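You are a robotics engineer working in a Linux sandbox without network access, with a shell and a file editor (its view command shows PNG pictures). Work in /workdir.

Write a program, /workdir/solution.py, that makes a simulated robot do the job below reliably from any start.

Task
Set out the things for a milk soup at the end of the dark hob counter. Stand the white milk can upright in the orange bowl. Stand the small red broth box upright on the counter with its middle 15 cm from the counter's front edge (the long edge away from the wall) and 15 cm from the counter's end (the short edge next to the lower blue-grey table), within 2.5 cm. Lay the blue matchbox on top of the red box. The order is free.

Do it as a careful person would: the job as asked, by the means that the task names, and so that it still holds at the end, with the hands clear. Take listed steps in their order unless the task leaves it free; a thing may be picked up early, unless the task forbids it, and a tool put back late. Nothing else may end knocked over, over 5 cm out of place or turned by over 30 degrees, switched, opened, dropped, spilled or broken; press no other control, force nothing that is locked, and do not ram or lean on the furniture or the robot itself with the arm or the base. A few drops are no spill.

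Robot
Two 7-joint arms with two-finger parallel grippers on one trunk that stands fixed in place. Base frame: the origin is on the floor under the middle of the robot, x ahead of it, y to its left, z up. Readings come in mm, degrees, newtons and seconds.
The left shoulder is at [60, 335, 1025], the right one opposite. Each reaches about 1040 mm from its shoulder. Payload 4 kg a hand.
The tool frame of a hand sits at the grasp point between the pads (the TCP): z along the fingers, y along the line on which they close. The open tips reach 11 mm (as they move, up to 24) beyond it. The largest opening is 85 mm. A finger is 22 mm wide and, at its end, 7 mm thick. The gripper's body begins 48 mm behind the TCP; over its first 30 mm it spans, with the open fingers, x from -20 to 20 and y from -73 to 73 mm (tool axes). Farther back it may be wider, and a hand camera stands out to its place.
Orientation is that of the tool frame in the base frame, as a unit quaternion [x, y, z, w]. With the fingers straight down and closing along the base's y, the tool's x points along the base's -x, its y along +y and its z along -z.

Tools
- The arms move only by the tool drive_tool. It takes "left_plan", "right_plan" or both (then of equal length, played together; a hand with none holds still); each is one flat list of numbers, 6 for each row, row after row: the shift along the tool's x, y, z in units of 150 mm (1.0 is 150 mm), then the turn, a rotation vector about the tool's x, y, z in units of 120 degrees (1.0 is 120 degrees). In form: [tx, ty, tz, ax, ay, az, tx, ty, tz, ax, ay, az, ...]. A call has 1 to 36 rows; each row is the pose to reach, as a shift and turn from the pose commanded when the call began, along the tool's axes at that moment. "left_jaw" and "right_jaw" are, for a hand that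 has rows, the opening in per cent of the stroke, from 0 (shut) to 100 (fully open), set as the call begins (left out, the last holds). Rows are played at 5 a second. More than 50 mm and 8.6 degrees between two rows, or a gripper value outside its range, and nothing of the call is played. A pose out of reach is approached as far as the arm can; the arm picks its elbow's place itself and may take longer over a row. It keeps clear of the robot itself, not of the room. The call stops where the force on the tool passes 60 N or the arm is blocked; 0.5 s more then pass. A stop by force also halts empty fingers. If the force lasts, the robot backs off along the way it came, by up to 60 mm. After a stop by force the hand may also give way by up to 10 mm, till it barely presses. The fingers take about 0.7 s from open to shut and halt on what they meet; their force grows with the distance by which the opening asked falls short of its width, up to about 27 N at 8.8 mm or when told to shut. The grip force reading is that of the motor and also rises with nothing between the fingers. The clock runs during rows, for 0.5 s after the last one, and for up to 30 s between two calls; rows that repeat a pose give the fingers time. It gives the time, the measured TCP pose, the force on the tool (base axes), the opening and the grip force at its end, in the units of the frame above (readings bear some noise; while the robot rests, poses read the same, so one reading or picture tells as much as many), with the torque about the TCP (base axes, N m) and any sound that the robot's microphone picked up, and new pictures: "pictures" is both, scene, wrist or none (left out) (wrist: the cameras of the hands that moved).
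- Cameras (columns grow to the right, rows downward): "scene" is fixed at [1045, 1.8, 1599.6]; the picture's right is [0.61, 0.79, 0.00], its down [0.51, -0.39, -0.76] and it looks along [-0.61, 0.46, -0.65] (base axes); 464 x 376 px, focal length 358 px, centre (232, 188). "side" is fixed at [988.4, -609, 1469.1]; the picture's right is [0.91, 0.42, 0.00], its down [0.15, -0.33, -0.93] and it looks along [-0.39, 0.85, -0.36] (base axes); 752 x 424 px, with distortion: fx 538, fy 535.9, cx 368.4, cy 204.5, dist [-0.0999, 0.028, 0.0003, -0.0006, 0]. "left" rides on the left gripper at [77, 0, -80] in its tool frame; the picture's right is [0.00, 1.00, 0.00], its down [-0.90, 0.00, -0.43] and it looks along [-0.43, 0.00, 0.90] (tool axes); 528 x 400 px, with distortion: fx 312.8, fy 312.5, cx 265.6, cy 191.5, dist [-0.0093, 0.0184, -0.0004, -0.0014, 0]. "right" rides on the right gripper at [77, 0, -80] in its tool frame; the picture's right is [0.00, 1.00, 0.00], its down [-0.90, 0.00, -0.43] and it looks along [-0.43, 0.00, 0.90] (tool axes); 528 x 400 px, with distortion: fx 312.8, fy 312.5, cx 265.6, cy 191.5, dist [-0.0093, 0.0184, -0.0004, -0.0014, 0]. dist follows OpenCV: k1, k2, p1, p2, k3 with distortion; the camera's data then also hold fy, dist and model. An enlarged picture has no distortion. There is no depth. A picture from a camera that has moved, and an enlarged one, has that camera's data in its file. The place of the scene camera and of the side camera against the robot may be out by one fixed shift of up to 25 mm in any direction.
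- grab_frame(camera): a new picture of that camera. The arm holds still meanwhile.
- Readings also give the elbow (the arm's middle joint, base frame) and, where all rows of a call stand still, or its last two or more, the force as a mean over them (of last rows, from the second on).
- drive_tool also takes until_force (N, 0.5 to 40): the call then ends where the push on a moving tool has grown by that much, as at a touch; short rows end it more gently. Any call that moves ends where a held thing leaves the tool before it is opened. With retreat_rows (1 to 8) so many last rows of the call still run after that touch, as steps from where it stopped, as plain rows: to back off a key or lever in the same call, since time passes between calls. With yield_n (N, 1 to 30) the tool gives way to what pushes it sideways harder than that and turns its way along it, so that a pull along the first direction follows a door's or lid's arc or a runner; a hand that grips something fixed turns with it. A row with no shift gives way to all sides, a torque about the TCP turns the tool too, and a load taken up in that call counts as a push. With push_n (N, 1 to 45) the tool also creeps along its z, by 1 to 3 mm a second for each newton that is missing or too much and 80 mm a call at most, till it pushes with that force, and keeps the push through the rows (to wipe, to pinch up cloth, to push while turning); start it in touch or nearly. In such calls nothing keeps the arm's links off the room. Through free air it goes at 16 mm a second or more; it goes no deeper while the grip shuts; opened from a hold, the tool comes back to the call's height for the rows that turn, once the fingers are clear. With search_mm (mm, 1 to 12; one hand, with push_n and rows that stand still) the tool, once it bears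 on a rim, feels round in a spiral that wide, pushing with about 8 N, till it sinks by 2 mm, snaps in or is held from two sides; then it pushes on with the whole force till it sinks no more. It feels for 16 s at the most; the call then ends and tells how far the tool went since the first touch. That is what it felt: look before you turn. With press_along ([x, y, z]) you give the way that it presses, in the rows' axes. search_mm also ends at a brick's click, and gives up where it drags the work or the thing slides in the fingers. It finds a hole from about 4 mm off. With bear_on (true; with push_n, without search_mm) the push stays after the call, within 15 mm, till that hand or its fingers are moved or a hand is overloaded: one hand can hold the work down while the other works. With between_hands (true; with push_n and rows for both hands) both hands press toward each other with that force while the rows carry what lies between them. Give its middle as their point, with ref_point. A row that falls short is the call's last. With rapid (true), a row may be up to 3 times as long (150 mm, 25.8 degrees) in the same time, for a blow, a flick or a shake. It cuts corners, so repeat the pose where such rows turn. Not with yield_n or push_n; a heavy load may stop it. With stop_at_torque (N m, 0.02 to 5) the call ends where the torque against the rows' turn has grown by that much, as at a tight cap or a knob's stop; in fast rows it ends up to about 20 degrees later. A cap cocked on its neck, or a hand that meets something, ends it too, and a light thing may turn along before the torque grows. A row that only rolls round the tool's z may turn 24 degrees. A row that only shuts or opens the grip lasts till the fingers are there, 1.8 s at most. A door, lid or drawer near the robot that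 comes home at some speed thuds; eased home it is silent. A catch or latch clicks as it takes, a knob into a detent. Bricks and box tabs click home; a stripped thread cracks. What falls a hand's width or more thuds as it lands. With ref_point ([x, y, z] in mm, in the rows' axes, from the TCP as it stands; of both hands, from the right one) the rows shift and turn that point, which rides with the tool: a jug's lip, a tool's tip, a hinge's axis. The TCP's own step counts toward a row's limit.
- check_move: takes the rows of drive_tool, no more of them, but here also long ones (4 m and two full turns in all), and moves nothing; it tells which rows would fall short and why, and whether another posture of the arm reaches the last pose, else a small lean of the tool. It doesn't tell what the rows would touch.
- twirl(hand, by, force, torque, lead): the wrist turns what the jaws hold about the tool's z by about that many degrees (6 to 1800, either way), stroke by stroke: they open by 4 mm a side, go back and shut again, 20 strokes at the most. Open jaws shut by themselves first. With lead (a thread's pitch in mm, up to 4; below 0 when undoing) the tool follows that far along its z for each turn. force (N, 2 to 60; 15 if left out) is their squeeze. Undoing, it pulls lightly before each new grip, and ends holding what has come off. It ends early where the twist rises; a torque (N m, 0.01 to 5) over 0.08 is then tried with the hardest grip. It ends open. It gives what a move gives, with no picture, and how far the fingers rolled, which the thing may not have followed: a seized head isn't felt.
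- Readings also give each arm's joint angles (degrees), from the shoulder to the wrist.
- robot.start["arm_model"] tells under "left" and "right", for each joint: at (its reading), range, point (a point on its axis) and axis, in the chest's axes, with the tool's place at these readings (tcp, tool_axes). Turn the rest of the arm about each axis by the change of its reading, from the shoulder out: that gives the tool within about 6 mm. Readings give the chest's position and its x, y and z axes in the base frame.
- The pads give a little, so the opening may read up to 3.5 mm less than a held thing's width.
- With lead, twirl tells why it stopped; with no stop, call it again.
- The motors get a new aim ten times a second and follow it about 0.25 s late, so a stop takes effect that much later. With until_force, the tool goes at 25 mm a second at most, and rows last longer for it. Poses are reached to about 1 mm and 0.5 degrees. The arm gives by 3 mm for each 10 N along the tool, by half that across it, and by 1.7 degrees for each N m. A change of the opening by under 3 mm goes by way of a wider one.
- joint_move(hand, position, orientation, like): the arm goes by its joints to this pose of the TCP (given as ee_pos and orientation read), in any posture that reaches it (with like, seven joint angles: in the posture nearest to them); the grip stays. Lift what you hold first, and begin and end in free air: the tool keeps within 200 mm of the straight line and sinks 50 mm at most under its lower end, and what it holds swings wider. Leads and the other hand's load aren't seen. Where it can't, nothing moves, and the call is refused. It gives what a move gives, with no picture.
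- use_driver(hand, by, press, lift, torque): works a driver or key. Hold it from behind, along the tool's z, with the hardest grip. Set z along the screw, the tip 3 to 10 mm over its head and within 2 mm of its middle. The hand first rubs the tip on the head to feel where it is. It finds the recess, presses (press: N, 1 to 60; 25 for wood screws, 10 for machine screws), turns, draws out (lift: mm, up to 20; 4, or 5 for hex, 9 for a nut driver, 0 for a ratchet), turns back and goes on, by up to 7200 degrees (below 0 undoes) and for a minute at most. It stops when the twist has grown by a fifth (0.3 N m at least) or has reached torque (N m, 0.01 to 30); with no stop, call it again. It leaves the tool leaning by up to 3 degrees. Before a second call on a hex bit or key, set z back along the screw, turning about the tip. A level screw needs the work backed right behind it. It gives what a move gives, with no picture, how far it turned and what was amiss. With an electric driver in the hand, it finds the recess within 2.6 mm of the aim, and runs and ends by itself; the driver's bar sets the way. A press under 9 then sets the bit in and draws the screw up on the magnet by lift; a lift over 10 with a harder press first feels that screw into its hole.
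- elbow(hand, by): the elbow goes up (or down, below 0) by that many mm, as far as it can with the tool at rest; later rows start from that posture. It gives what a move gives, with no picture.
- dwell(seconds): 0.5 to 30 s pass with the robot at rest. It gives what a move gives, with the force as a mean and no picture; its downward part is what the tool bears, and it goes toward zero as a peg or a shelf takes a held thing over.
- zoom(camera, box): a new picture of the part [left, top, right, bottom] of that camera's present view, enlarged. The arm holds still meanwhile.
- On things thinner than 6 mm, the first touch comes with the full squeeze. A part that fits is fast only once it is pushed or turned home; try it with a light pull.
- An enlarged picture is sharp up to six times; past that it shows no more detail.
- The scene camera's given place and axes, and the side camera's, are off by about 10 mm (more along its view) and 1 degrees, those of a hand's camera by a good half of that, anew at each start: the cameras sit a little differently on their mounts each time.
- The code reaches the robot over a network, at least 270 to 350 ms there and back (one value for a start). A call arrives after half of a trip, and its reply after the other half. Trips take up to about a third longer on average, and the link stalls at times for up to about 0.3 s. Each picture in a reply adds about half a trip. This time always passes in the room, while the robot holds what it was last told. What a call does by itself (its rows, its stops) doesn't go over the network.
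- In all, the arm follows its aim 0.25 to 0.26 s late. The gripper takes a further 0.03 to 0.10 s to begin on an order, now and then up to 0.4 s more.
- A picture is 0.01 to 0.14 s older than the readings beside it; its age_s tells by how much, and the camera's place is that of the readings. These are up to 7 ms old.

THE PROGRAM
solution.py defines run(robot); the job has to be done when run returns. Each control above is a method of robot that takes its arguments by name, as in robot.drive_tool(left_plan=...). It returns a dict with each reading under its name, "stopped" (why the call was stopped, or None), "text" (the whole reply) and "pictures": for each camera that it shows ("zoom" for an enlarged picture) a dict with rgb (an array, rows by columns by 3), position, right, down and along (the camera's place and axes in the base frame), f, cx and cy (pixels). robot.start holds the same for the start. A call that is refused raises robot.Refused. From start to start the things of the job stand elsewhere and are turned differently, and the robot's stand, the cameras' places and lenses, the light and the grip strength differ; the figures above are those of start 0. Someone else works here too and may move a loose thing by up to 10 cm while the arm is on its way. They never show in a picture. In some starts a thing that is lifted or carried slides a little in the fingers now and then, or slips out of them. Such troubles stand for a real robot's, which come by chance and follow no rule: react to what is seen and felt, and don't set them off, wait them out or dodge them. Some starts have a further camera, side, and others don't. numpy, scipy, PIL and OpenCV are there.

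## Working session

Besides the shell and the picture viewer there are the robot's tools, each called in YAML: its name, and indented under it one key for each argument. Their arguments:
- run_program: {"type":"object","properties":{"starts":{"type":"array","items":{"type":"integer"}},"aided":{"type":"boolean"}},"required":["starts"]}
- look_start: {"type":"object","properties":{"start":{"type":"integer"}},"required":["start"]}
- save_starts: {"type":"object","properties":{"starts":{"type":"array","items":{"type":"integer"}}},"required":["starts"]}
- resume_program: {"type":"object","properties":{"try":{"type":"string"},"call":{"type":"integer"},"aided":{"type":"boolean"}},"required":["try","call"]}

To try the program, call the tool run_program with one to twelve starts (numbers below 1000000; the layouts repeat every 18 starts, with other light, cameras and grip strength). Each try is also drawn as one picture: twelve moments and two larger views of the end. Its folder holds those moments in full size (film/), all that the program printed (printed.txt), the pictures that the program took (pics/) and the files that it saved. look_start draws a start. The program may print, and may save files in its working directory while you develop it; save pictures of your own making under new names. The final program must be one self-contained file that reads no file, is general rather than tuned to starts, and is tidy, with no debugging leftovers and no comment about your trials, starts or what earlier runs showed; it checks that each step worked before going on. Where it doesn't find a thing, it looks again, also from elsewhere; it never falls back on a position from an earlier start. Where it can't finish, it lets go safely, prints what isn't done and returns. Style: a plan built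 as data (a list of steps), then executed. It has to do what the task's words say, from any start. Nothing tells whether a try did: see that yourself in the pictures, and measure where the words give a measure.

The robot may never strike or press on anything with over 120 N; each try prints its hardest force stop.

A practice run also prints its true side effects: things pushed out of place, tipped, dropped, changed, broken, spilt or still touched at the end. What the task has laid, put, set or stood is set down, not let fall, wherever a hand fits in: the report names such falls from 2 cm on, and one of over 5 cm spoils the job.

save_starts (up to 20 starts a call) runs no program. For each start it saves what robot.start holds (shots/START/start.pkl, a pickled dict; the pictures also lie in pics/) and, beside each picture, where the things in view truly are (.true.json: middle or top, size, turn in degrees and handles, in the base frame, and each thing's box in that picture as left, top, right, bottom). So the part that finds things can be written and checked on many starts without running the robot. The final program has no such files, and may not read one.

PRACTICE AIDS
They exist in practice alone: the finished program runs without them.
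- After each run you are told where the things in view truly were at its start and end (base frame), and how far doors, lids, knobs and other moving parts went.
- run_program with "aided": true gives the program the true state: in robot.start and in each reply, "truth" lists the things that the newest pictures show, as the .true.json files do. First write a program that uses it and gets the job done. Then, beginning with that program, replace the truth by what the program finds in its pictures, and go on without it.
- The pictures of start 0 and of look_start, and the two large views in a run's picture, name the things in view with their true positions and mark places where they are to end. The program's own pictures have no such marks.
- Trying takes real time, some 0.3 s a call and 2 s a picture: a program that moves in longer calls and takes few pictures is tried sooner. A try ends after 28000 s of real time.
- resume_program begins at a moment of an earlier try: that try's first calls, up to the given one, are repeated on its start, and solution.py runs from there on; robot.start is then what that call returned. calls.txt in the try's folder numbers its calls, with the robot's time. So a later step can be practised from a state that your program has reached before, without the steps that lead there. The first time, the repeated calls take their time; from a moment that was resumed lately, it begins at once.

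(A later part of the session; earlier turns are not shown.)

```bash
cd /workdir; cat dev/parts/3_corner.py dev/parts/4_arms.py
```

```text
# ---------------------------------------------------------------- the counter's corner

MAP_CELL, MAP_CELLS = 3.0, 520
MAP_MIDDLE = np.array([550.0, 0.0, 0.0])
GOOD_SUPPORT = 0.3
ROBOT_FRONT = 240.0  # no counter can begin nearer to the robot's middle than this


def map_frame(yaw, level):
    """The pose of the first cell of a square map of the work area that is turned by yaw."""
    half = MAP_CELL * (MAP_CELLS - 1) / 2
    return shift(MAP_MIDDLE + UP * level) @ turn("z", yaw) @ shift((-half, -half, 0))


def map_cells():
    steps = np.arange(MAP_CELLS) * MAP_CELL
    return np.dstack([*np.meshgrid(steps, steps), np.zeros((MAP_CELLS, MAP_CELLS))])


def edge_map(view, level, things):
    """Per cell: the doubled direction of the edge that a view shows there, and whether it is seen."""
    pixels, depth = view.project(carried(map_frame(0, level), map_cells()))
    nearest = view.sample(view.depth_map(things), pixels, cv2.INTER_NEAREST)
    seen = np.float32(ndimage.binary_erosion(nearest > depth, iterations=2))
    top = view.sample(cv2.GaussianBlur(view.logs, (0, 0), 1.2 if view.camera in HANDS else 0.7), pixels)
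    dx, dy = (cv2.Sobel(top, -1, *order, scale=1 / 8) for order in ((1, 0), (0, 1)))
    products = np.dstack([(dx * dx - dy * dy).mean(2), 2 * (dx * dy).mean(2), (dx * dx + dy * dy).mean(2)])
    cosine, sine, strength = cv2.split(cv2.GaussianBlur(products, (0, 0), 0.8))
    return np.array([cosine, sine]) / (strength + 0.03 ** 2) * seen, seen


def best_corner(views, level, things):
    """The counter frame whose two edges the views agree on best, and each edge's support from 0 to 1.

    Edges of the floor, the table or the robot lie lower, so different views put them in different cells.
    """
    sums = squares = count = 0
    for view in views:
        direction, seen = edge_map(view, level, things)
        sums, squares, count = sums + direction, squares + direction[:, None] * direction, count + seen
    pairs = count * (count - 0.9)  # a view paired with itself counts a tenth
    agreement = (sums[:, None] * sums - 0.9 * squares) / np.maximum(pairs, 0.1)
    trust = pairs / (pairs + 1)
    cells, run = map_cells(), int(FREE_LENGTH / MAP_CELL)
    places = np.array([place(pose) for pose in things.values()])

    def along(values, axis):
        return ndimage.uniform_filter1d(values, run, axis, mode="constant", origin=-(run // 2))

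    def judge(yaw):
        frame, doubled = map_frame(yaw, level), np.float32(turn("z", 2 * yaw)[:2, 0])
        to_map = (np.linalg.inv(map_frame(0, level)) @ frame)[:2, [0, 1, 3]] / (1, 1, MAP_CELL)
        agreed = np.einsum("i,j,ij...", doubled, doubled, agreement).clip(0)
        layers = np.dstack([agreed * np.sign(np.einsum("i,i...", doubled, sums)), trust])
        edges, weight = cv2.split(cv2.warpAffine(layers, to_map, trust.shape, flags=cv2.WARP_INVERSE_MAP | 1))
        front, end = (along(((sign * edges).clip(0) - 0.1) * weight, axis) for axis, sign in enumerate((1, -1)))
        inside = seen_from(frame, places)[:, :2]
        lowest = np.maximum(inside.max(0) - (COUNTER_DEPTH + 40, FREE_LENGTH + 120),
                            (seen_from(frame, np.zeros(3))[0] + ROBOT_FRONT, -np.inf))
        possible = ((cells[..., :2] > lowest) & (cells[..., :2] < inside.min(0))).all(2)
        scores = np.where(possible, front + end, -1)
        best = np.unravel_index(scores.argmax(), scores.shape)
        support = [0.1 + line[best] / max(along(weight, axis)[best], 0.25) for axis, line in enumerate((front, end))]
        return scores[best], frame @ shift(cells[best]), support

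    rough = max((judge(yaw)[0], yaw) for yaw in np.arange(-90, 90, 1.5))[1]
    return max((judge(rough + more) for more in np.arange(-1, 1.1, 0.25)), key=lambda found: found[0])[1:]


# ---------------------------------------------------------------- the arms

def to_state(pose):
    """Place, lean of the fingers from straight down (a rotation vector) and heading of a tool."""
    fingers = pose[..., :3, 2]
    lean = unit(np.cross(-UP, fingers)) * np.degrees(np.arccos(np.clip(-fingers[..., 2:], -1, 1)))
    heading = bearing((swing(-lean) @ pose)[..., :3, 0])
    return np.concatenate([place(pose), lean, heading[..., None]], -1)


def from_state(state):
    return shift(state[..., :3]) @ swing(state[..., 3:6]) @ turn("z", state[..., 6]) @ FINGERS_DOWN


def timed(states, step):
    """One state for each row along a path, starting and ending gently."""
    change = np.diff(states, axis=0)
    effort = np.maximum(length(change[:, :3]) / step, (length(change[:, 3:6]) + np.abs(change[:, 6])) / 7.5)
    run = np.r_[0, np.cumsum(effort + 1e-6)]
    count = int(np.ceil(run[-1])) + 3
    speeds = np.minimum(1, np.minimum(np.arange(1, count + 1), np.arange(count, 0, -1)) * 0.4)
    moments = np.cumsum(speeds) / speeds.sum() * run[-1]
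    return np.transpose([np.interp(moments, run, column) for column in states.T])


class Arms:
    """The robot's readings, cameras and plain moves."""

    def __init__(self, robot):
        self.robot, self.readings, self.mounts = robot, robot.start, {}
        self.fixed_cameras = [c for c in ("scene", "side") if c in robot.start["pictures"]]
        chest = np.array(robot.start["chest position"])
        self.shoulders = {hand: chest + (60, 335 * SIDE[hand], 0) for hand in HANDS}
        self.eyes = {hand: np.linalg.inv(self.pose(hand)) @ camera_pose(robot.start["pictures"][hand])
                     for hand in HANDS}

    def pose(self, hand):
        turned = Rotation.from_quat(self.readings[hand + "_orientation"]).as_rotvec(degrees=True)
        return shift(self.readings[hand + "_ee_pos"]) @ swing(turned)

    def gap(self, hand):
        return int(np.clip(round(self.readings[hand + "_finger_gap"]), 0, STROKE))

    def balls(self, camera):
        """Balls (x, y, z, radius) that cover the parts of the robot that may block a camera's view."""
        parts = []
        for hand in HANDS:
            tool, elbow = self.pose(hand), self.readings[hand + "_elbow"]
            if hand == camera:
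                parts.append((carried(tool, finger_points(self.gap(hand))), 5))
            else:
                wrist = carried(tool, -UP[None] * WRIST_TO_TCP)[0]
                parts += [(carried(tool, hand_points(self.gap(hand))), 16),
                          (np.linspace(self.shoulders[hand], elbow, 12), 55), (np.linspace(elbow, wrist, 10), 55)]
        return np.vstack([np.c_[points, np.full(len(points), radius)] for points, radius in parts])

    def view(self, camera):
        picture = self.robot.grab_frame(camera=camera)["pictures"][camera]
        return View(camera, picture, self.mounts, self.balls(camera))

    def strain(self, hand, tools):
        """How awkward these tool poses are for an arm: 0 is easy, from OUT_OF_REACH on they won't do."""
        fingers = tools[..., :3, 2]
        wrist = place(tools) - WRIST_TO_TCP * fingers - self.shoulders[hand]
        span, outward = length(wrist), unit(wrist)
        along = np.minimum((UPPER_ARM ** 2 - FOREARM ** 2 + span ** 2) / (2 * span), UPPER_ARM)[..., None]
        elbow = outward * along + unit(UP - outward * outward[..., 2:]) * np.sqrt(UPPER_ARM ** 2 - along ** 2)
        bend = np.degrees(np.arccos(np.clip(np.sum(unit(wrist - elbow) * fingers, -1), -1, 1)))
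        lean = 90 - np.degrees(np.arctan2(elbow[..., 2], np.sum(elbow * unit(wrist * (1, 1, 0)), -1)))
        twist = np.abs(wrap(to_state(tools)[..., 6] - bearing(wrist)))
        across, from_trunk = -SIDE[hand] * tools[..., 1, 3], length(tools[..., :2, 3])
        limits = ((span, 650, 725), (span, 390, 330), (bend, 98, 116), (bend, 30, 8),
                  (lean, 18, -22), (twist, 90, 160), (across, 280, 380), (from_trunk, 350, 270))
        return OUT_OF_REACH * sum(ramp(*limit) ** 3 for limit in limits) + (twist / 150) ** 2

    def winding(self, hand):
        """How far the joints that roll the arm have drifted: at 1 little play is left before their stops."""
        return np.max(np.abs(self.readings[hand + "_joint angles"][:5:2]) / (130, 80, 110))

    def unwind(self, hand, tool):
        try:
            self.readings = self.robot.joint_move(hand=hand, position=place(tool).tolist(), like=PARKED_JOINTS,
                                                  orientation=Rotation.from_matrix(tool[:3, :3]).as_quat().tolist())
        except self.robot.Refused as refusal:
            print(f"The {hand} arm keeps its posture: {refusal}")

    def line(self, hand, goal):
        """States from the tool's present pose to a goal, with the wrist never turned past its stop."""
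        ends = to_state(np.array([self.pose(hand), goal]))
        outward = bearing(ends[:, :3] - self.shoulders[hand])
        twists = np.array([-SIDE[hand] * self.readings[hand + "_joint angles"][6], 0])
        if abs(wrap(ends[1, 6] - ends[0, 6])) < 10:
            twists[1] = twists[0]
        ends[:, 6] = outward + twists + wrap(ends[:, 6] - outward - twists)
        return np.linspace(*ends, int(length(ends[1, :3] - ends[0, :3]) / 15 + np.ptp(ends[:, 6]) / 15) + 3)

    def drive(self, hand, states, step, opening=None, touch=None, settle=2):
        """Follows a path; tells whether it ended early at a touch of that many newtons."""
        poses = from_state(timed(states, step))
        poses = np.vstack([poses] + [poses[-1:]] * settle)
        options = {} if opening is None else {hand + "_jaw": float(min(100, 100 * opening / STROKE))}
        options.update({} if touch is None else {"until_force": touch})
        origin = self.pose(hand)
        for part in np.array_split(poses, max(len(poses) // 36, int(np.ptp(states[:, 6]) / 170)) + 1):
            moves = np.linalg.inv(origin) @ part
            rows = np.c_[place(moves) / 150, Rotation.from_matrix(moves[:, :3, :3]).as_rotvec(degrees=True) / 120]
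            try:
                self.readings = self.robot.drive_tool(**{hand + "_plan": rows.ravel().tolist()}, **options)
            except self.robot.Refused as refusal:
                raise Setback(f"a move was refused: {refusal}")
            stopped = self.readings["stopped"]
            if stopped and touch and "as was asked" in stopped:
                return True
            if stopped:
                raise Setback(f"the {hand} hand was stopped: {stopped}")
            origin = part[-1]
        return False

    def check_arrival(self, hand, goal):
        distance, angle = apart(self.pose(hand), goal)
        if distance > 8 or angle > 4:
            raise Setback(f"the {hand} hand fell short by {distance:.0f} mm and {angle:.0f} degrees")

    def move(self, hand, goal, step, **options):
        touched = self.drive(hand, self.line(hand, goal), step, **options)
        if not touched:
            self.check_arrival(hand, goal)
        return touched

    def set_jaws(self, hand, opening):
        self.move(hand, self.pose(hand), 1, opening=opening)
```

```bash
cd /workdir; cat dev/parts/5_plan.py
```

```text
# ---------------------------------------------------------------- what is where

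class Kitchen:
    """Where the counter and the things are believed to be."""

    def __init__(self):
        self.level, self.counter, self.things = USUAL_WORKTOP, None, {}

    def without(self, name):
        return {other: pose for other, pose in self.things.items() if other != name}

    def is_news(self, name, pose, beyond):
        known = self.things.get(name)
        return known is None or mismatch(name, known, pose) > beyond or known[:3, 2] @ pose[:3, 2] < 0

    def on_counter(self, point):
        if self.counter is None:
            return 200 < point[0] < 1150 and abs(point[1]) < 850
        x, y, _ = seen_from(self.counter, point)
        return -20 < x < COUNTER_DEPTH + 20 and -20 < y < FREE_LENGTH + 150

    def counter_places(self, xs, ys):
        return carried(self.counter, np.array(list(itertools.product(xs, ys, [0.0]))))

    def wall_room(self, points):
        if self.counter is None:
            return np.full(points.shape[:-2], np.inf)
        return COUNTER_DEPTH - seen_from(self.counter, points)[..., 0].max(-1)

    def room(self, points, ignoring=None):
        """How far each set of points stays from the things, the hob and what stands past the end."""
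        distances = [distance_to(name, pose, points) for name, pose in self.without(ignoring).items()]
        if self.counter is not None:
            _, y, z = np.moveaxis(seen_from(self.counter, points), -1, 0)
            distances += [np.maximum(z - HOB_HEIGHT, FREE_LENGTH - y), np.maximum(z - TABLE_CLUTTER, y + 40)]
        return np.min(distances, (0, -1)) if distances else np.full(points.shape[:-2], np.inf)

    def lifts_to_clear(self, points, load):
        """How far each set of points on a hand, with its load if any, must rise to pass safely."""
        lifts = np.maximum(self.level + (CARRY_HEIGHT if load else SAFE_HEIGHT) - points[..., 2].min(1), 0)
        tight = np.ones(len(points), bool)
        while tight.any():
            sagged = points[tight] + UP * (lifts[tight, None, None] - SAG_ALLOWANCE)
            tight[tight] = self.room(sagged, load) < CARRY_MARGIN
            lifts += 6 * tight
        return lifts

    def seat(self, where):
        """The middle of the surface that is to carry a thing."""
        if where == "spot":
            return self.counter @ shift((*SPOT, 0))
        pose = self.things[where]
        height = BOWL_FLOOR - half_height(where, pose) if where == "bowl" else half_height(where, pose)
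        return shift(place(pose) + UP * height) @ turn("z", bearing(pose[:3, 0]))

    def goals(self, name, where):
        """The poses in which a thing may end there."""
        turns = turn("z", (0, 180) if name == "match" else range(0, 360, 15))
        return self.seat(where) @ shift(UP * half_size(name)[2]) @ turns

    def rests_on(self, name, where, within):
        if name not in self.things or where not in self.things and where != "spot":
            return False
        pose = self.things[name]
        offset = place(pose) - UP * half_height(name, pose) - place(self.seat(where))
        return length(offset[:2]) < within and abs(offset[2]) < 6

    def in_place(self, name, where):
        return self.rests_on(name, where, TOLERANCE[where]) and self.things[name][2, 2] > 0.98

    def free_places(self, name):
        """Poses in which a thing can be set down for the time being, well away from all else.

        They come in groups by attitude, from upright to the way the thing lies now.
        """
        spot, now = place(self.seat("spot")), attitude(self.things[name])
        points = [point for point in self.counter_places(range(100, 451, 70), range(90, 400, 70))
                  if name == "broth" or length(point - spot) > 120]
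        points.sort(key=lambda point: -min(self.room(point[None] + UP * 50, name), 130))
        groups = [[np.eye(4)]]
        if now[2, 2] < -0.5:  # what lies upside down is turned over in two halves
            groups.append(turn("x", (90, -90)))
        if now[2, 2] < 0.98:
            groups.append([now])
        return [np.array([resting(name, shift(point) @ turn("z", heading) @ rest, self.level)
                          for point in points[:5] for heading in range(0, 360, 30) for rest in group])
                for group in groups]

    def cover(self, view, name, level):
        """A view's depth map of all that can hide a thing that rests on this level."""
        return view.depth_map({other: pose for other, pose in self.without(name).items()
                               if pose[2, 3] + half_height(other, pose) > level + 5})

    def find_in(self, view, name, near=None, reach=100):
        """A thing's best fit in a view: where it was, where its colour shows, or around a point."""
        if KINDS[name].colour:
            lift = UP * half_size(name)[2]
            seeds = [point - lift for point in patches(view, name, self.level + lift[2]) if self.on_counter(point)]
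            seeds, span = seeds[:4], 30
        else:
            seeds, span = list(filter(self.on_counter, np.r_[near[:2], self.level] + grid(FLAT, reach, 100))), 48
        fits = search(view, name, seeds, self.cover(view, name, self.level), rest_attitudes(name), span)
        if CARRIERS.get(name) in self.things:
            seat = place(self.seat(CARRIERS[name]))
            fits += search(view, name, [seat], self.cover(view, name, seat[2]), [np.eye(4)], 18)
        fits = [fit._replace(score=fit.score - 0.1 * (abs(fit.pose[2, 2]) < 0.98)) for fit in fits]
        known = self.things.get(name)
        if known is not None:
            fit = refine(view, name, known, self.cover(view, name, underside(name, known)))
            fits.append(fit._replace(score=fit.score + 0.03))
        fits = [fit._replace(score=fit.score - stray_colour(view, name, fit.pose)) for fit in fits if fit.seen > 0.15]
        if not fits:
            return NOT_FOUND
        fit = max(fits, key=lambda f: f.score)
        cover = self.cover(view, name, underside(name, fit.pose))
        return fit._replace(pose=right_way_up(view, name, fit.pose, fit.pose if known is None else known, cover))

    def still_there(self, view, name):
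        """False when a view shows that a thing is no longer where it was."""
        known = self.things[name]
        fit = best_nearby(view, name, known, self.cover(view, name, self.level), 2, ZERO, NO_TURN)
        if fit.seen < 0.3 or fit.match > SURE_MATCH:
            return True
        fit = self.find_in(view, name, place(known), reach=0)
        return fit.match > FAINT_MATCH and length(place(fit.pose) - place(known)) < 12

    def notice_changes(self, view, besides):
        """Follows the coloured things that a view shows clearly in a new place."""
        for name in KINDS:
            if name not in besides and KINDS[name].colour:
                fit = self.find_in(view, name)
                if fit.score > 0.5 and fit.seen > 0.7 and self.is_news(name, fit.pose, 8):
                    self.things[name] = fit.pose


# ---------------------------------------------------------------- choosing how to hold and move

Grips = namedtuple("Grips", "tool width cost")  # tool: the tool's pose in the thing's frame
Move = namedtuple("Move", "hand tool width goal")


def opening_for(width):
    return int(min(width + 18, STROKE))


def hover(tools):
    """The pose from which the fingers go in, and to which they back out."""
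    return shift(UP * 35) @ tools @ shift(-UP * 50)


@lru_cache
def grips(name):
    """All ways to hold a thing with the palm clear of it, each with a cost for being less secure."""
    half = half_size(name)
    found = []
    if name == "can":
        sides, twins = [np.eye(4)], turn("z", range(0, 360, 15))
        offsets = [(along, 0, 3) for along in range(-32, 33, 4)]
    else:
        sides, twins = [np.eye(4), turn("z", 90), turn("x", 90)], None
        offsets = itertools.product([0], range(-18, 19, 9), np.arange(0, 38, 1.5))
    along, aside, back = np.transpose(list(offsets))
    for side in sides:
        width = int(2 * half @ np.abs(side[:3, 1]).round())
        pitches = turn("y", np.arange(0, 360, 7.5 if name == "can" else 10))[:, None]
        tools = (shift(UP * along[:, None]) @ side @ pitches @ shift(np.c_[aside, 0 * aside, -back])).reshape(-1, 4, 4)
        palm = np.vstack([block((-20, -30, -52), (20, 30, -48), 10), block((58, -18, -90), (108, 18, -70), 19)])
        pad = block((-11, 0, -24), (11, 0, 9), 3) + UP * finger_advance(width)
        if name == "can":
            cost = np.abs(np.tile(along, len(pitches))) / 10
        else:
            cover = ramp(distance_to(name, np.eye(4), carried(tools, pad)), 1.5, -1.5).mean(1)
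            lever = np.abs(np.tile(aside, len(pitches)))
            cost = np.where(cover > 0.15, 0.8 / (cover + 0.01) + lever / 7 + width / 20, np.inf)
        usable = np.isfinite(cost) & (distance_to(name, np.eye(4), carried(tools, palm)).min(1) > 5)
        for twin in twins if name == "can" else side @ turn("z", (0, 180)) @ side.T:
            found.append((twin @ tools[usable], np.full(usable.sum(), width), cost[usable]))
    return Grips(*(np.concatenate(column) for column in zip(*found)))


class Planner:
    """Chooses poses and paths that the arms reach and that keep clear of everything."""

    def __init__(self, arms, kitchen):
        self.arms, self.kitchen = arms, kitchen
        self.failed = []  # tool poses of moves that went wrong; others are tried first

    def look_pose(self, hand, body, target, distance, slant, roll):
        """The easiest tool pose from which the hand's camera sees a target beyond the fingers."""
        outward = bearing(target - self.arms.shoulders[hand])
        swerve, more_slant, farther = np.transpose(list(itertools.product(
            (0, -20, 20, -45, 45, -70, 70), range(-30, 41, 10), (0, 40, 90))))
        sights = shift(target) @ turn("z", outward + swerve) @ turn("y", -slant - more_slant) @ FINGERS_DOWN
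        eyes = sights @ shift(-UP * (distance + farther)[:, None]) @ turn("z", 90 + roll) @ turn("x", -12)
        tools = eyes @ np.linalg.inv(self.arms.eyes[hand])
        points = carried(tools, body)
        clear = (points[..., 2].min(1) > self.kitchen.level + SAFE_HEIGHT - 10) & (self.kitchen.wall_room(points) > 25)
        costs = self.arms.strain(hand, tools) + np.abs(swerve) / 20 + np.abs(more_slant) / 8 + farther / 30
        costs = np.where(clear, costs, np.inf)
        return costs.min(), tools[costs.argmin()]

    def route(self, hand, goal, body, load=None):
        """A path to a goal: over all things when empty, low and around them with a load."""
        line, kitchen = self.arms.line(hand, goal), self.kitchen
        bow = np.outer(np.sin(np.linspace(0, np.pi, len(line))), unit(np.cross(UP, line[-1, :3] - line[0, :3])))
        options = []
        for detour in (0, -60, 60, -120, 120, -180, 180):
            path = line + np.c_[bow * detour, np.zeros((len(line), 4))]
            points = carried(from_state(path), body)
            lifts = ndimage.maximum_filter1d(kitchen.lifts_to_clear(points, load), 3)
            path[:, 2] += lifts
            cost = abs(detour) / 8 + lifts.mean() + 3 * self.arms.strain(hand, from_state(path)).max()
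            cost += 10 * max(0, 10 - kitchen.wall_room(points).min())
            if load:
                cost += 3 * max(0, 70 - seen_from(kitchen.counter, path[:, :3])[:, :2].min())
            options.append((cost, path))
            if cost < 10:
                break
        return np.vstack([line[:1], min(options, key=lambda option: option[0])[1], line[-1:]])

    def reach_costs(self, hand, pose, holds):
        """Per grip: how hard it is for this hand to hold a thing in this pose."""
        costs = np.full(len(holds.cost), np.inf)
        rise = pose[2] @ holds.tool
        tilt = np.degrees(np.arccos(np.clip(-rise[:, 2], -1, 1)))
        tips = rise[:, 2] * (11 + finger_advance(holds.width)) - 11 * np.abs(rise[:, 0])
        lowest = rise[:, 3] + np.minimum(tips, (rise[:, :3] @ HAND_CORNERS.T).min(1))
        fit = (np.abs(rise[:, 1]) < 0.1) & (tilt < 81) & (rise[:, 0] > -0.55) & (lowest > self.kitchen.level + 2.5)
        if fit.any():
            tools = pose @ holds.tool[fit]
            strain = np.maximum(self.arms.strain(hand, tools), self.arms.strain(hand, hover(tools)))
            costs[fit] = np.where(strain < OUT_OF_REACH, strain + tilt[fit] / 35 - np.minimum(rise[fit, 0], 0), np.inf)
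            for tool in self.failed:
                distance, angle = apart(tools, tool)
                costs[fit] += 1.5 * (distance < 25) * (angle < 20)
        return costs

    def crowding(self, name, tool, width):
        """A cost for how near the hand comes to anything else as it goes in and shuts."""
        points = np.vstack([carried(tool, hand_points(width)),
                            *carried(np.linspace(tool, hover(tool), 4), hand_points(opening_for(width)))])
        room = min(self.kitchen.room(points, name), self.kitchen.wall_room(points))
        if room < 2 or points[:, 2].min() < self.kitchen.level + 2:
            return np.inf
        return 10 * ramp(room, 14, 2) ** 2

    def best_move(self, name, goals, hand_costs, goal_costs=0, holds=None):
        """The best hand, grip and goal to bring a thing to one of the goals; `holds` if it is held."""
        start, held, hands = self.kitchen.things[name], holds is not None, list(hand_costs)
        holds = holds if held else grips(name)
        picks = np.array([hand_costs[hand] + holds.cost + (0 if held else self.reach_costs(hand, start, holds))
                          for hand in hands])
        usable = np.isfinite(picks).any(0)
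        holds = Grips(*(column[usable] for column in holds))
        costs = np.array([[self.reach_costs(hand, goal, holds) for hand in hands] for goal in goals]) + picks[:, usable]
        costs += np.reshape(goal_costs, (-1, 1, 1))

        @lru_cache(None)
        def crowding(goal, grip):
            return self.crowding(name, (start if goal is None else goals[goal]) @ holds.tool[grip], holds.width[grip])

        best, least = None, np.inf
        for index in np.argsort(costs, axis=None):
            goal, hand, grip = np.unravel_index(index, costs.shape)
            cost = costs[goal, hand, grip]
            if cost >= least or crowding.cache_info().currsize > (600 if best else 4000):
                break
            cost += 0 if held else crowding(None, grip)
            if cost < least and cost + crowding(goal, grip) < least:
                least = cost + crowding(goal, grip)
                best = Move(hands[hand], holds.tool[grip], holds.width[grip], goals[goal])
        return best

    def onward_costs(self, name, stages, goals, hand):
        """Per stage: how hard it is for this hand to bring a thing from there to one of the goals."""
        holds = grips(name)
        ends = np.array([self.reach_costs(hand, goal, holds) for goal in goals]) + holds.cost

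        @lru_cache(None)
        def finish(grip):
            return min(ends[goal, grip] + self.crowding(name, goals[goal] @ holds.tool[grip], holds.width[grip])
                       for goal in ends[:, grip].argsort()[:3])

        def onward(stage):
            starts = self.reach_costs(hand, stage, holds)
            for grip in (starts + ends.min(0)).argsort()[:30]:
                if np.isfinite(starts[grip]) and np.isfinite(finish(grip)):
                    crowding = self.crowding(name, stage @ holds.tool[grip], holds.width[grip])
                    if np.isfinite(crowding):
                        return starts[grip] + crowding + finish(grip)
            return np.inf

        return [onward(stage) for stage in stages]

    def move_by_stage(self, name, goals, hand_costs):
        """A move to a free place from which a new grip leads on toward the goals."""
        for stages in self.kitchen.free_places(name):
            onward = np.min([self.onward_costs(name, stages, goals, hand) for hand in hand_costs], 0)
            move = self.best_move(name, stages, hand_costs, onward)
            if move:
                return move
            goals = stages
        return None
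```

```bash
cd /workdir; cat dev/parts/6_job.py
```

```text
# ---------------------------------------------------------------- the steps

Load = namedtuple("Load", "name hand tool width origin")


class Job:
    """Each step of the plan is a method that returns once its result has been seen to hold."""

    def __init__(self, robot):
        self.arms, self.kitchen = Arms(robot), Kitchen()
        self.planner = Planner(self.arms, self.kitchen)
        self.hands, self.out = list(HANDS), list(HANDS)  # fit for work; not parked
        self.load = None
        self.set_by_hand, self.regripped = set(), set()
        self.corner_views, self.calibration_views = [], []
        self.lifts = 0

    # ---- getting about

    def body(self):
        """Points on the hand at work and on its load, in the tool frame."""
        if not self.load:
            return hand_points(int(STROKE))
        thing = carried(np.linalg.inv(self.load.tool), skin(self.load.name))
        return np.vstack([hand_points(self.load.width), thing])

    def travel(self, hand, goal, opening=None):
        for other in self.out[:]:
            if other != hand or not self.load and self.arms.winding(hand) > 1:
                self.park(other)
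        self.out = [hand]
        path = self.planner.route(hand, goal, self.body(), self.load and self.load.name)
        self.arms.drive(hand, path, 20 if self.load else 38, opening=opening, settle=3)
        if self.load:
            self.check_load()

    def park(self, hand):
        outward = shift(self.arms.shoulders[hand]) @ turn("z", 35 * SIDE[hand])
        goal = outward @ shift((430, 0, 135)) @ FINGERS_DOWN
        self.arms.drive(hand, self.planner.route(hand, goal, self.body()), 38)
        if self.arms.winding(hand) > 0.45:
            self.arms.unwind(hand, goal)
        self.out.remove(hand)

    def clear_hands(self):
        for hand in self.out[:]:
            self.park(hand)

    def hand_costs(self):
        """The hands that may be used now; the one at work is preferred."""
        hands = [self.load.hand] if self.load else self.hands
        return {hand: 0.0 if hand in self.out else 1.5 for hand in hands}

    # ---- looking

    def look(self, target, distance, slant, roll, hands=None):
        """A hand camera's view of a point, or None if no hand can get one."""
        options = []
        for hand, extra in (hands or self.hand_costs()).items():
            cost, tool = self.planner.look_pose(hand, self.body(), target, distance, slant, roll)
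            options.append((cost + extra, hand, tool))
        cost, hand, tool = min(options, key=lambda option: option[0])
        if cost >= OUT_OF_REACH:
            return None
        self.travel(hand, tool, None if self.load else STROKE)
        return self.arms.view(hand)

    def spot_from_afar(self, views, name):
        """Where the fixed cameras seem to show a thing, the likeliest place first."""
        middle = self.kitchen.counter_places([340], [250])[0] if name == "can" else None
        fits = [self.kitchen.find_in(view, name, middle, reach=300) for view in views]
        return [fit for fit in sorted(fits, key=lambda f: -f.score) if fit.match > 0.2]

    def leads(self, name):
        """Places to look for a thing, each with the wide looks to begin with."""
        known = [place(self.kitchen.things[name])] if name in self.kitchen.things else []
        for point in known:
            yield point, []
        if not self.load:
            self.clear_hands()
        for fit in self.spot_from_afar([self.arms.view(camera) for camera in self.arms.fixed_cameras], name):
            yield place(fit.pose), []
        for point in known:
            yield point, [(380, 0, 60)]
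        for point in self.kitchen.counter_places((140, 340, 540), (110, 350)):
            yield point, [(400, 5, 0)]

    def locate(self, name):
        """Measures a thing's pose from close by, searching for it if it has gone.

        A pose other than the known one counts only once a look from another angle confirms it.
        """
        kitchen, doubt = self.kitchen, 7 if self.arms.mounts else 30
        for point, wide_looks in self.leads(name):
            for way in wide_looks + CLOSE_LOOKS:
                view, wide = self.look(point, *way), way in wide_looks
                fit = kitchen.find_in(view, name, point, reach=200 if wide else 100) if view else NOT_FOUND
                if fit.match < (GOOD_MATCH if wide else FAINT_MATCH):
                    break
                if fit.match < GOOD_MATCH:
                    continue
                confirmed = not wide and not kitchen.is_news(name, fit.pose, doubt)
                kitchen.things[name], point = fit.pose, place(fit.pose)
                kitchen.notice_changes(view, (name, self.load and self.load.name))
                if confirmed:
                    return view
        raise Setback(f"the {KINDS[name].label} was not found")

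    def find_things(self):
        """Rough places of the things and of the counter, from the fixed cameras if they show them."""
        kitchen = self.kitchen
        views = [self.arms.view(camera) for camera in self.arms.fixed_cameras]
        for name in (name for name in KINDS if KINDS[name].colour):
            self.guess(views, name)
        if not kitchen.things:
            views = [self.look(np.array([600, y, kitchen.level]), 420, 10, 0) for y in (-200, 100, 400)]
            views = [view for view in views if view]
            for view in views:
                kitchen.notice_changes(view, ())
        if not kitchen.things:
            raise Setback("none of the things is in view")
        kitchen.counter, _ = best_corner(views, kitchen.level, kitchen.things)
        self.guess(views, "can")

    def guess(self, views, name):
        for fit in self.spot_from_afar(views, name)[:1]:
            self.kitchen.things[name] = resting(name, shift(place(fit.pose)), self.kitchen.level)

    def calibrate(self):
        """Sees the things from several sides to learn how the hand cameras sit."""
        kitchen = self.kitchen
        self.calibration_views += [self.locate(name) for name in ("can", "bowl", "broth", "match")]
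        for hand in sorted(HANDS, key=lambda hand: hand not in self.out):
            for name, *way in CALIBRATION_LOOKS:
                view = name in kitchen.things and self.look(place(kitchen.things[name]), *way, hands={hand: 0})
                if view:
                    kitchen.notice_changes(view, ())
                    self.calibration_views.append(view)
        for _ in range(2):
            self.fit_cameras(kitchen.level, doubt=3.0)

    def fit_cameras(self, level, doubt):
        kitchen = self.kitchen
        seen = [sighting for view in self.calibration_views for sighting in sightings(view, kitchen.things)]
        if len(seen) < 8:
            raise Setback("too few clear views to calibrate the cameras")
        mounts, level, places, misses = adjust(seen, level, doubt)
        agreeing = {sighting[0] for sighting, miss in zip(seen, misses) if miss < 2.5}
        hands = [hand for hand in HANDS if sum(view.camera == hand for view in agreeing) >= 4]
        if not hands:
            raise Setback("the views from the hand cameras do not agree")
        self.hands, kitchen.level, kitchen.counter[2, 3] = hands, level, level
        self.arms.mounts.update(mounts)
        for name, pose in kitchen.things.items():
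            offset = np.r_[places.get(name, pose[:2, 3]) - pose[:2, 3], 0]
            kitchen.things[name] = resting(name, shift(offset) @ pose, level)

    def find_corner(self):
        """Looks down at the counter's corner until fresh views show it where the earlier ones did."""
        kitchen, spot = self.kitchen, shift((*SPOT, 0))
        for roll, inward in ((0, 0), (50, 50), (-50, 25)):
            earlier = self.calibration_views + self.corner_views
            expected, support = best_corner(earlier, kitchen.level, kitchen.things)
            aim = expected if min(support) > GOOD_SUPPORT or self.corner_views else kitchen.counter
            points = carried(aim, np.array([[190, 110, 0], [50, 40, 0], [110, 210, 0]]) + (0, inward, 0))
            fresh = [view for view in (self.look(point, 380, 0, roll) for point in points) if view]
            self.corner_views += fresh
            if len(fresh) > 1:
                found, support = best_corner(fresh, kitchen.level, kitchen.things)
                if min(support) > GOOD_SUPPORT and apart(expected @ spot, found @ spot)[0] < 10:
                    kitchen.counter, _ = best_corner(earlier + fresh, kitchen.level, kitchen.things)
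                    return
        raise Setback("the counter's corner was not found")

    def feel_counter(self):
        """Touches a bare place lightly with the shut fingers, to know the counter's height exactly."""
        kitchen, options = self.kitchen, []
        for point, (hand, extra) in itertools.product(kitchen.counter_places((100, 150, 220), (100, 150, 220)),
                                                      self.hand_costs().items()):
            tool = shift(point + UP * SHUT_TIPS) @ turn("z", bearing(point - self.arms.shoulders[hand])) @ FINGERS_DOWN
            room = kitchen.room(carried(tool, hand_points(0)))
            options.append((extra + self.arms.strain(hand, tool) - min(room, 90) / 10, hand, tool))
        _, hand, tool = min(options, key=lambda option: option[0])
        self.travel(hand, shift(UP * 70) @ tool, 0)
        if not any(self.arms.move(hand, shift(UP * height) @ tool, step, touch=2.5, settle=0)
                   for height, step in ((12, 5), (-12, 1))):
            raise Setback("the fingers did not meet the counter")
        level = self.arms.pose(hand)[2, 3] - SHUT_TIPS
        self.arms.move(hand, shift(UP * 40) @ tool, 12)
        if abs(level - kitchen.level) > 11:
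            raise Setback("the fingers met something other than the counter")
        self.fit_cameras(level, doubt=0.1)

    # ---- handling

    def check_load(self):
        name, hand, tool, width, _ = self.load
        self.kitchen.things[name] = self.arms.pose(hand) @ np.linalg.inv(tool)
        if abs(self.arms.gap(hand) - width) > 6:
            raise Setback(f"the {KINDS[name].label} slipped")

    def sag(self, view, name):
        """How far below its believed place a thing between the fingers seems to be."""
        pose, drops = self.kitchen.things[name], -UP * np.arange(-8.0, 45.0)[:, None]
        return pose[2, 3] - best_nearby(view, name, pose, view.depth_map({}), 2, drops, NO_TURN).pose[2, 3]

    def pick(self, name, move):
        kitchen, arms, hand = self.kitchen, self.arms, move.hand
        origin, label = kitchen.things[name], KINDS[name].label
        grasp = origin @ move.tool
        self.travel(hand, hover(grasp), opening_for(move.width))
        arms.check_arrival(hand, hover(grasp))
        if not kitchen.still_there(arms.view(hand), name):
            raise Setback(f"the {label} has moved")
        if arms.move(hand, grasp, 5, touch=6):
            raise Setback(f"the fingers met something on the way to the {label}")
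        view = arms.view(hand)
        if not kitchen.still_there(view, name):
            raise Setback(f"the {label} has moved")
        sag_at_rest = self.sag(view, name)
        arms.set_jaws(hand, 0)
        if abs(arms.gap(hand) - move.width) > 4:
            arms.set_jaws(hand, opening_for(move.width))
            raise Setback(f"the fingers did not get hold of the {label}")
        self.load = Load(name, hand, move.tool, move.width, origin)
        self.set_by_hand.discard(name)
        self.lifts += 1
        ways = UP * CARRY_HEIGHT + grid(FLAT, 20, 10)
        room = np.minimum(kitchen.room(carried(shift(ways) @ grasp, self.body()), name), 4)
        if kitchen.rests_on(name, "bowl", 40):
            ways, room = ways[:1] * UP, 0
        arms.move(hand, shift(ways[np.argmax(room - length(ways) / 10)]) @ arms.pose(hand), 8)
        self.check_load()
        if name not in self.regripped and self.sag(arms.view(hand), name) - max(sag_at_rest, 0) > 19:
            self.regripped.add(name)
            raise Setback(f"the {label} slid in the fingers")

    def bring_over(self, goal):
        """Carries the load to straight above a goal, just high enough to be clear of everything."""
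        name, hand, tool, _, _ = self.load
        lift = self.kitchen.lifts_to_clear(carried(goal @ tool, self.body())[None], name)[0]
        over = shift(UP * lift) @ goal @ tool
        self.travel(hand, over)
        self.arms.check_arrival(hand, over)

    def lower(self, goal):
        """Lowers the load until it bears on something; gives how far above the goal that was."""
        hand, end = self.load.hand, goal @ self.load.tool
        for height, step in ((10, 4.5), (-9, 1.5)):
            touched = self.arms.move(hand, shift(UP * height) @ end, step, touch=3, settle=0)
            self.check_load()
            if touched:
                return self.arms.pose(hand)[2, 3] - end[2, 3]
        raise Setback(f"nothing took the weight of the {KINDS[self.load.name].label}")

    def let_go(self, goal):
        name, hand, _, width, _ = self.load
        self.load, self.kitchen.things[name] = None, goal
        self.arms.set_jaws(hand, opening_for(width))
        self.arms.move(hand, hover(self.arms.pose(hand)), 12, settle=0)

    def transfer(self, name, move, where=None):
        """Picks a thing up and sets it down at the move's goal, following its carrier if that moves."""
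        kitchen, carrier = self.kitchen, where if where in KINDS else None
        before = self.spot_from_afar([self.arms.view("scene")], carrier) if carrier else []
        self.planner.failed += [kitchen.things[name] @ move.tool, move.goal @ move.tool]
        self.pick(name, move)
        for _ in range(4):
            self.bring_over(move.goal)
            if not carrier:
                break
            after = self.spot_from_afar([self.arms.view("scene")], carrier)
            shifted = any(new.match > 0.45 and apart(old.pose, new.pose)[0] > 30 for old in before for new in after)
            if not shifted and kitchen.still_there(self.arms.view(move.hand), carrier):
                break
            before = after
            self.locate(carrier)
            holds = Grips(move.tool[None], np.array([move.width]), np.zeros(1))
            move = self.planner.best_move(name, kitchen.goals(name, where), self.hand_costs(), holds=holds)
            if not move:
                raise Setback(f"the {KINDS[carrier].label} is out of reach with this grip")
        early = self.lower(move.goal)
        if early > 14 and early - self.sag(self.arms.view(move.hand), name) > 14:
            raise Setback(f"the {KINDS[name].label} met something {early:.0f} mm too high")
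        self.let_go(move.goal)
        self.set_by_hand.add(name)
        self.planner.failed.clear()

    def next_move(self, name, where):
        """Which thing to move next so that this one gets to its place, how, and onto what."""
        kitchen, planner = self.kitchen, self.planner
        if name == "broth" and (kitchen.rests_on("match", "broth", 45) or kitchen.rests_on("match", "spot", 75)):
            self.locate("match")
            return "match", planner.best_move("match", kitchen.free_places("match")[-1], self.hand_costs()), None
        goals = kitchen.goals(name, where)
        move = planner.best_move(name, goals, self.hand_costs())
        if move:
            return name, move, where
        return name, planner.move_by_stage(name, goals, self.hand_costs()), None

    def put(self, name, where):
        """Brings a thing to its place, by way of free spots if no single grip will do."""
        for _ in range(MOVES):
            if where in KINDS:
                self.locate(where)
            self.locate(name)
            if name in self.set_by_hand and self.kitchen.in_place(name, where):
                return
            thing, move, onto = self.next_move(name, where)
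            if not move:
                raise Setback(f"there is no safe way to take the {KINDS[thing].label}")
            self.transfer(thing, move, onto)
        raise Setback(f"the {KINDS[name].label} does not stay in its place")

    def recover(self):
        """Puts a load back where it came from, or notes that it fell, and takes the hand away."""
        if self.load and self.arms.gap(self.load.hand) < 10:
            name, hand = self.load.name, self.load.hand
            self.load = None
            below = shift(place(self.arms.pose(hand))) @ attitude(self.kitchen.things[name])
            self.kitchen.things[name] = resting(name, below, self.kitchen.level)
        if self.load:
            origin = self.load.origin
            try:
                if length((place(self.kitchen.things[self.load.name]) - place(origin))[:2]) > 8:
                    self.bring_over(origin)
                self.lower(origin)
            except Setback as trouble:
                print("While putting it back:", trouble)
            self.let_go(origin)
        for hand in self.out:
            tool = self.arms.pose(hand)
            lack = self.kitchen.level + SAFE_HEIGHT - carried(tool, hand_points(self.arms.gap(hand)))[:, 2].min()
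            if lack > 0:
                self.arms.drive(hand, self.arms.line(hand, shift(UP * lack) @ tool), 12)
        self.clear_hands()

    def attempt(self, step, *arguments):
        """Does one step, starting it afresh after a setback; tells whether it worked."""
        for number in range(TRIES):
            try:
                if number:
                    self.recover()
                getattr(self, step)(*arguments)
                return True
            except Setback as trouble:
                print(f"Setback in {' '.join((step, *arguments))}: {trouble}")
        try:
            self.recover()
        except Setback as trouble:
            print("While letting go:", trouble)
        return False


def run(robot):
    job, undone = Job(robot), []
    if not all(job.attempt(*step) for step in PREPARATION):
        undone += TASK
    for _ in range(ROUNDS):  # the round in which nothing has to be lifted is the final check
        lifts = job.lifts
        for step in (step for step in TASK if step not in undone):
            lacks_carrier = any(step[2] == earlier[1] for earlier in undone)
            if lacks_carrier or not job.attempt(*step):
                undone.append(step)
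        if job.lifts == lifts:
            break
    undone += [step for step in FINISH if not job.attempt(*step)]
    for step in undone:
        print("Not done:", *step)
    if not undone:
        print("Done: the can stands in the bowl, the broth box on its spot and the matchbox lies on top.")
```

```bash
cd /workdir; ls runs | tail -30; ls runs/*694124*; cat dev/tail.py; cat dev/build.sh; cat dev/show.py; cat dev/hook_drop.py
```

```text
018_start116890
018_start36018
018_start40123
018_start58234
018_start61345
018_start72456
018_start83567
018_start94678
019_start207605
019_start263812
019_start316540
019_start366245
019_start38878
019_start420445
019_start597787
019_start757161
019_start815900
020_start171725
020_start268760
020_start319683
020_start334116
020_start380832
020_start626559
020_start691752
020_start694124
020_start779953
021_start171725
021_start420445
021_start694124
021_start779953
runs/020_start694124:
calls.txt
film
film.png
pics
printed.txt
solution.py

runs/021_start694124:
calls.txt
film
film.png
log.pkl
out.txt
pics
printed.txt
solution.py


# ---- dev tail
import pickle as _pk, sys as _sys, time as _tm, traceback as _tb
_run=run; _LOG=[]; _T={}; _J=[]
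_N={'evaporated milk can':'can','melamine bowl':'bowl','broth cube box':'broth','safety match box':'match','agar powder box':'agar'}
np.set_printoptions(precision=1,suppress=True,linewidth=200)
def _d(*a): print(*a,file=_out,flush=True)
class _R:
    def __init__(s,r): s.r=r; s.start=r.start; s.Refused=r.Refused; s.note(r.start,'start',{})
    def note(s,r,n,k):
        for t in r.get('truth') or []:
            if t['name'] in _N: _T[_N[t['name']]]=t
        r['call']=(n,{a:b for a,b in k.items() if 'plan' not in a}); r['stack']=[f.name for f in _tb.extract_stack()][-9:-2]
        if _J: j=_J[0]; r['belief']=dict(things=dict(j.kitchen.things),level=j.kitchen.level,counter=j.kitchen.counter,mounts=dict(j.arms.mounts))
        _LOG.append(r)
    def __getattr__(s,n):
        def f(**k):
            r=getattr(s.r,n)(**k); s.note(r,n,k); return r
        return f
def _err(j,n):
    if n not in j.kitchen.things: return 'none'
    p=j.kitchen.things[n]
    if n not in _T: return '%s up%.1f'%(place(p),p[2,2])
    return 'err %s up%.1f/%d'%(place(p)-_T[n]['centre'],p[2,2],_T[n]['tilt'])
def _wrap(cls,name,show):
    f=getattr(cls,name)
    def g(self,*a,**k):
        t=_tm.process_time(); r=f(self,*a,**k); j=_J[0]
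        _d('#%d t%.0f'%(len(_LOG)-1,j.arms.readings['t']),name,show(j,r,*a,**k),'cpu%.1f'%(_tm.process_time()-t)); return r
    setattr(cls,name,g)
def _corner(j):
    top=[t for t in _LOG[0].get('truth') or [] if 'end top' in t['name']]
    if not top: return place(j.kitchen.counter)
    E=np.linalg.inv(shift(top[0]['top'])@turn('z',top[0]['yaw']+180)@shift((-290,-230,0)))@j.kitchen.counter
    return 'corner err %s %.1f'%(place(E),bearing(E[:,0]))
def _mv(j,r,name,*a,**k):
    if not r: return name+' None'
    P=j.kitchen.things[name]@r.tool; Q=r.goal@r.tool; ti=lambda T:np.degrees(np.arctan2(T[2,0],-T[2,2]))
    return '%s %s w%d tilt %.0f>%.0f off %s strain %.1f %.1f crowd %.1f %.1f'%(name,r.hand,r.width,ti(P),ti(Q),place(r.tool),j.arms.strain(r.hand,P),j.arms.strain(r.hand,Q),j.planner.crowding(name,P,r.width),j.planner.crowding(name,Q,r.width))
_wrap(Job,'locate',lambda j,r,n:(n,r.camera,_err(j,n)))
_wrap(Job,'find_things',lambda j,r:([(n,_err(j,n)) for n in j.kitchen.things],_corner(j)))
_wrap(Job,'find_corner',lambda j,r:(len(j.corner_views),_corner(j)))
_wrap(Job,'calibrate',lambda j,r:(j.hands,len(j.calibration_views),'%.1f'%j.kitchen.level))
_wrap(Job,'sag',lambda j,r,*a:'%.0f'%r)
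_wrap(Job,'feel_counter',lambda j,r:('%.1f'%j.kitchen.level,j.arms.mounts,[(n,_err(j,n)) for n in j.kitchen.things]))
_bc=best_corner
def best_corner(*a):
    r=_bc(*a); _d('   corner',place(r[0]),'support %.2f %.2f'%tuple(r[1])); return r
_wrap(Job,'lower',lambda j,r,g:'%.1f'%r)
_wrap(Job,'recover',lambda j,r:'')
_wrap(Planner,'best_move',_mv)
_init=Job.__init__
def _i(self,r): _init(self,r); _J.append(self)
Job.__init__=_i
_p=print
def print(*a,**k):
    if 'file' not in k: _p('!!#%d'%(len(_LOG)-1),*a,file=_out,flush=True); a=[str(x)[:150] for x in a]
    _p(*a,**k)
#HOOK
def run(robot):
    global _out; _out=open('out.txt','w')
    try: _run(_R(robot))
    except Exception: _d(_tb.format_exc()); raise
    finally: _pk.dump(_LOG,open('log.pkl','wb')); import resource; _d('peak MB',resource.getrusage(0).ru_maxrss//1024,'cpu %.0f'%_tm.process_time())
#!/bin/bash
cd /workdir; cat dev/parts/[1-6]_*.py > solution.py; [ "$1" = dev ] && cat dev/tail.py >> solution.py
[ -n "$2" ] && python - "$2" <<'PY'
import sys; s=open('solution.py').read(); open('solution.py','w').write(s.replace('#HOOK',open(sys.argv[1]).read()))
PY
python -c "import ast;ast.parse(open('/workdir/solution.py').read())"; wc -l solution.py
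"""show.py run idx,idx ... : pictures of these log entries with the beliefs drawn"""
import sys,pickle,glob,numpy as np; sys.path.insert(0,'/workdir/dev')
exec(''.join(open(f).read() for f in sorted(glob.glob('/workdir/dev/parts/[1-6]_*.py'))))
def load(d): return pickle.load(open('/workdir/runs/'+d+'/log.pkl','rb'))
class Fake:
    def __init__(s,L): s.start=L[0]
def state(L,i):
    """a Job as it stood at entry i, and that entry's view"""
    j=Job(Fake(L)); b=L[i]['belief']; k=j.kitchen; k.things,k.level,k.counter=dict(b['things']),b['level'],b['counter']; j.arms.mounts.update(b['mounts'])
    j.arms.readings=[s for s in L[:i+1] if 'left_ee_pos' in s][-1]
    v=[View(c,p,j.arms.mounts,j.arms.balls(c)) for c,p in L[i].get('pictures',{}).items()]
    return j,(v[0] if v else None)
def draw(v,things,im=None,col=(0,255,0)):
    if im is None: im=v.rgb[:,:,::-1].copy()
    for n,pose in things.items():
        pts=outline(v,n,pose)[0]; px,dep=v.project(carried(pose,pts))
        for p,dd in zip(px,dep):
            if abs(p).max()<3000 and dd>20: cv2.circle(im,(int(round(p[0])),int(round(p[1]))),1,col,-1)
    return im
def tiles(ims,cols=4,f=.75,out='/workdir/pics/t1.png'):
    h,w=400,528; cols=min(cols,len(ims)); o=np.zeros(((len(ims)+cols-1)//cols*h,cols*w,3),np.uint8)
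    for k,im in enumerate(ims): im=im[:h,:w]; o[k//cols*h:k//cols*h+im.shape[0],k%cols*w:k%cols*w+im.shape[1]]=im
    cv2.imwrite(out,cv2.resize(o,None,fx=f,fy=f,interpolation=cv2.INTER_AREA))
if __name__=='__main__':
    ims=[]
    for spec in sys.argv[1:]:
        d,idx=spec.split(':'); L=load(d); I=[]
        for a in idx.split(','):
            I+=range(int(a.split('-')[0]),int(a.split('-')[-1])+1)
        for i in I:
            if not L[i].get('pictures'): continue
            j,v=state(L,i); im=draw(v,j.kitchen.things); cv2.putText(im,'%s #%d %s'%(d[4:],i,'>'.join(L[i]['stack'][-3:-1])),(5,15),0,.5,(0,255,255)); ims.append(im)
    tiles(ims)
import os as _os
_S=int(_os.getcwd().split('start')[-1]); _MODE=_S//1000
def _to(self,name,rests):
    k,p=self.kitchen,self.planner
    self.locate(name); old=k.things[name]
    pts=[q for q in k.counter_places(range(120,480,40),range(120,400,40)) if length((q-place(old))[:2])<200]; pts.sort(key=lambda q:-min(k.room((q+UP*30)[None],name),110)+length(q-place(old))/10); pts=pts[:8]
    rs=np.random.RandomState(_S); rs.shuffle(pts)
    goals=np.array([resting(name,shift(q)@turn('z',h)@rest,k.level) for q in pts[:5] for h in range(0,360,30) for rest in rests])
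    m=p.best_move(name,goals,self.hand_costs(),rs.rand(len(goals))*4)
    if not m: _d('no mess possible'); return
    self.transfer(name,m); self.set_by_hand.clear(); self.clear_hands(); _d('---- messed',name); return old
def _mess(self):
    if _MODE==11: _to(self,'match',turn('x',(90,-90))); _to(self,'match',[turn('x',180)]); self.kitchen.things['match']=self.kitchen.things['match']@turn('x',180)
    if _MODE==12: old=_to(self,'can',[turn('y',55),turn('y',-55)]); self.kitchen.things['can']=resting('can',shift(place(self.kitchen.things['can'])),self.kitchen.level)
Job.mess=_mess; PREPARATION.append(('mess',))
_DROP={13:('can',25),14:('can',45),15:('can',65),16:('can',90),17:('match',22),18:('broth',60)}.get(_MODE); _bo=Job.bring_over
def _bring(self,goal):
    global _DROP
    if not _DROP or self.load.name!=_DROP[0]: return _bo(self,goal)
    name,hand,tool,w,_=self.load; d=_DROP[1]; _DROP=None
    lift=self.kitchen.lifts_to_clear(carried(goal@tool,self.body(hand))[None],name)[0]
    path=self.planner.route(hand,shift(UP*lift)@goal@tool,self.body(hand),name)
    path=np.array([np.interp(np.linspace(0,len(path)-1,200),range(len(path)),c) for c in path.T]).T
    c=place(from_state(path)@np.linalg.inv(tool)); n=np.argmax(length((c-place(goal))[:,:2])<d)
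    self.arms.drive(hand,path[:n+1],20); self.check_load(); self.arms.set_jaws(hand,85); self.arms.move(hand,shift(UP*40)@self.arms.pose(hand),20); self.arms.set_jaws(hand,0); _d('---- dropped',name,d); raise Setback('dropped on purpose')
Job.bring_over=_bring
```

```bash
cd /workdir; d=$(ls -d runs/0{19,20}_start694124 2>/dev/null); echo $d; cat $d/printed.txt; cut -c1-220 $d/calls.txt | sed -n 55,125p
```

```text
runs/020_start694124
Setback in put can bowl: the right hand was stopped: stopped in row 19 (right hand): the held thing left the tool; the commanded pose is now the measured one
Setback in put can bowl: the white milk can slid in the fingers
Setback in put broth spot: the red broth box has moved
Done: the can stands in the bowl, the broth box on its spot and the matchbox lies on top.
55 192.7 s grab_frame
56 194.6 s grab_frame
57 200.8 s drive_tool
58 205.9 s drive_tool
59 206.2 s grab_frame
60 212.1 s drive_tool
61 212.5 s grab_frame
62 215.0 s drive_tool
63 217.5 s drive_tool
64 217.8 s grab_frame
65 223.1 s drive_tool
66 225.5 s drive_tool
67 230.6 s drive_tool
68 235.8 s drive_tool
69 236.2 s grab_frame
70 240.8 s drive_tool
71 241.2 s grab_frame
72 246.0 s drive_tool
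73 246.3 s grab_frame
74 251.6 s drive_tool
75 252.0 s grab_frame
76 255.1 s grab_frame
77 259.1 s drive_tool
78 259.4 s grab_frame
79 265.0 s drive_tool
80 265.4 s grab_frame
81 268.1 s drive_tool
82 270.6 s drive_tool
83 271.0 s grab_frame
84 273.3 s drive_tool
85 276.4 s drive_tool
86 278.6 s drive_tool
87 281.5 s drive_tool
88 287.1 s drive_tool
89 292.4 s drive_tool
90 292.8 s grab_frame
91 296.6 s drive_tool
92 296.9 s grab_frame
93 299.4 s grab_frame
94 303.1 s drive_tool
95 303.5 s grab_frame
96 309.0 s drive_tool
97 309.4 s grab_frame
98 311.9 s drive_tool
99 314.3 s drive_tool
100 317.3 s drive_tool
101 317.7 s grab_frame
102 318.3 s grab_frame
103 322.4 s drive_tool
104 323.9 s drive_tool
105 326.2 s drive_tool
106 329.0 s drive_tool
107 332.6 s drive_tool
108 332.9 s grab_frame
109 336.9 s drive_tool
110 337.2 s grab_frame
111 342.1 s drive_tool
112 342.4 s grab_frame
113 350.6 s drive_tool
114 350.9 s grab_frame
115 354.7 s drive_tool
116 361.2 s drive_tool
117 366.6 s drive_tool
118 367.0 s grab_frame
119 371.2 s drive_tool
120 371.5 s grab_frame
121 379.0 s drive_tool
122 382.3 s joint_move
123 387.2 s drive_tool
124 387.6 s grab_frame
125 393.0 s drive_tool
```

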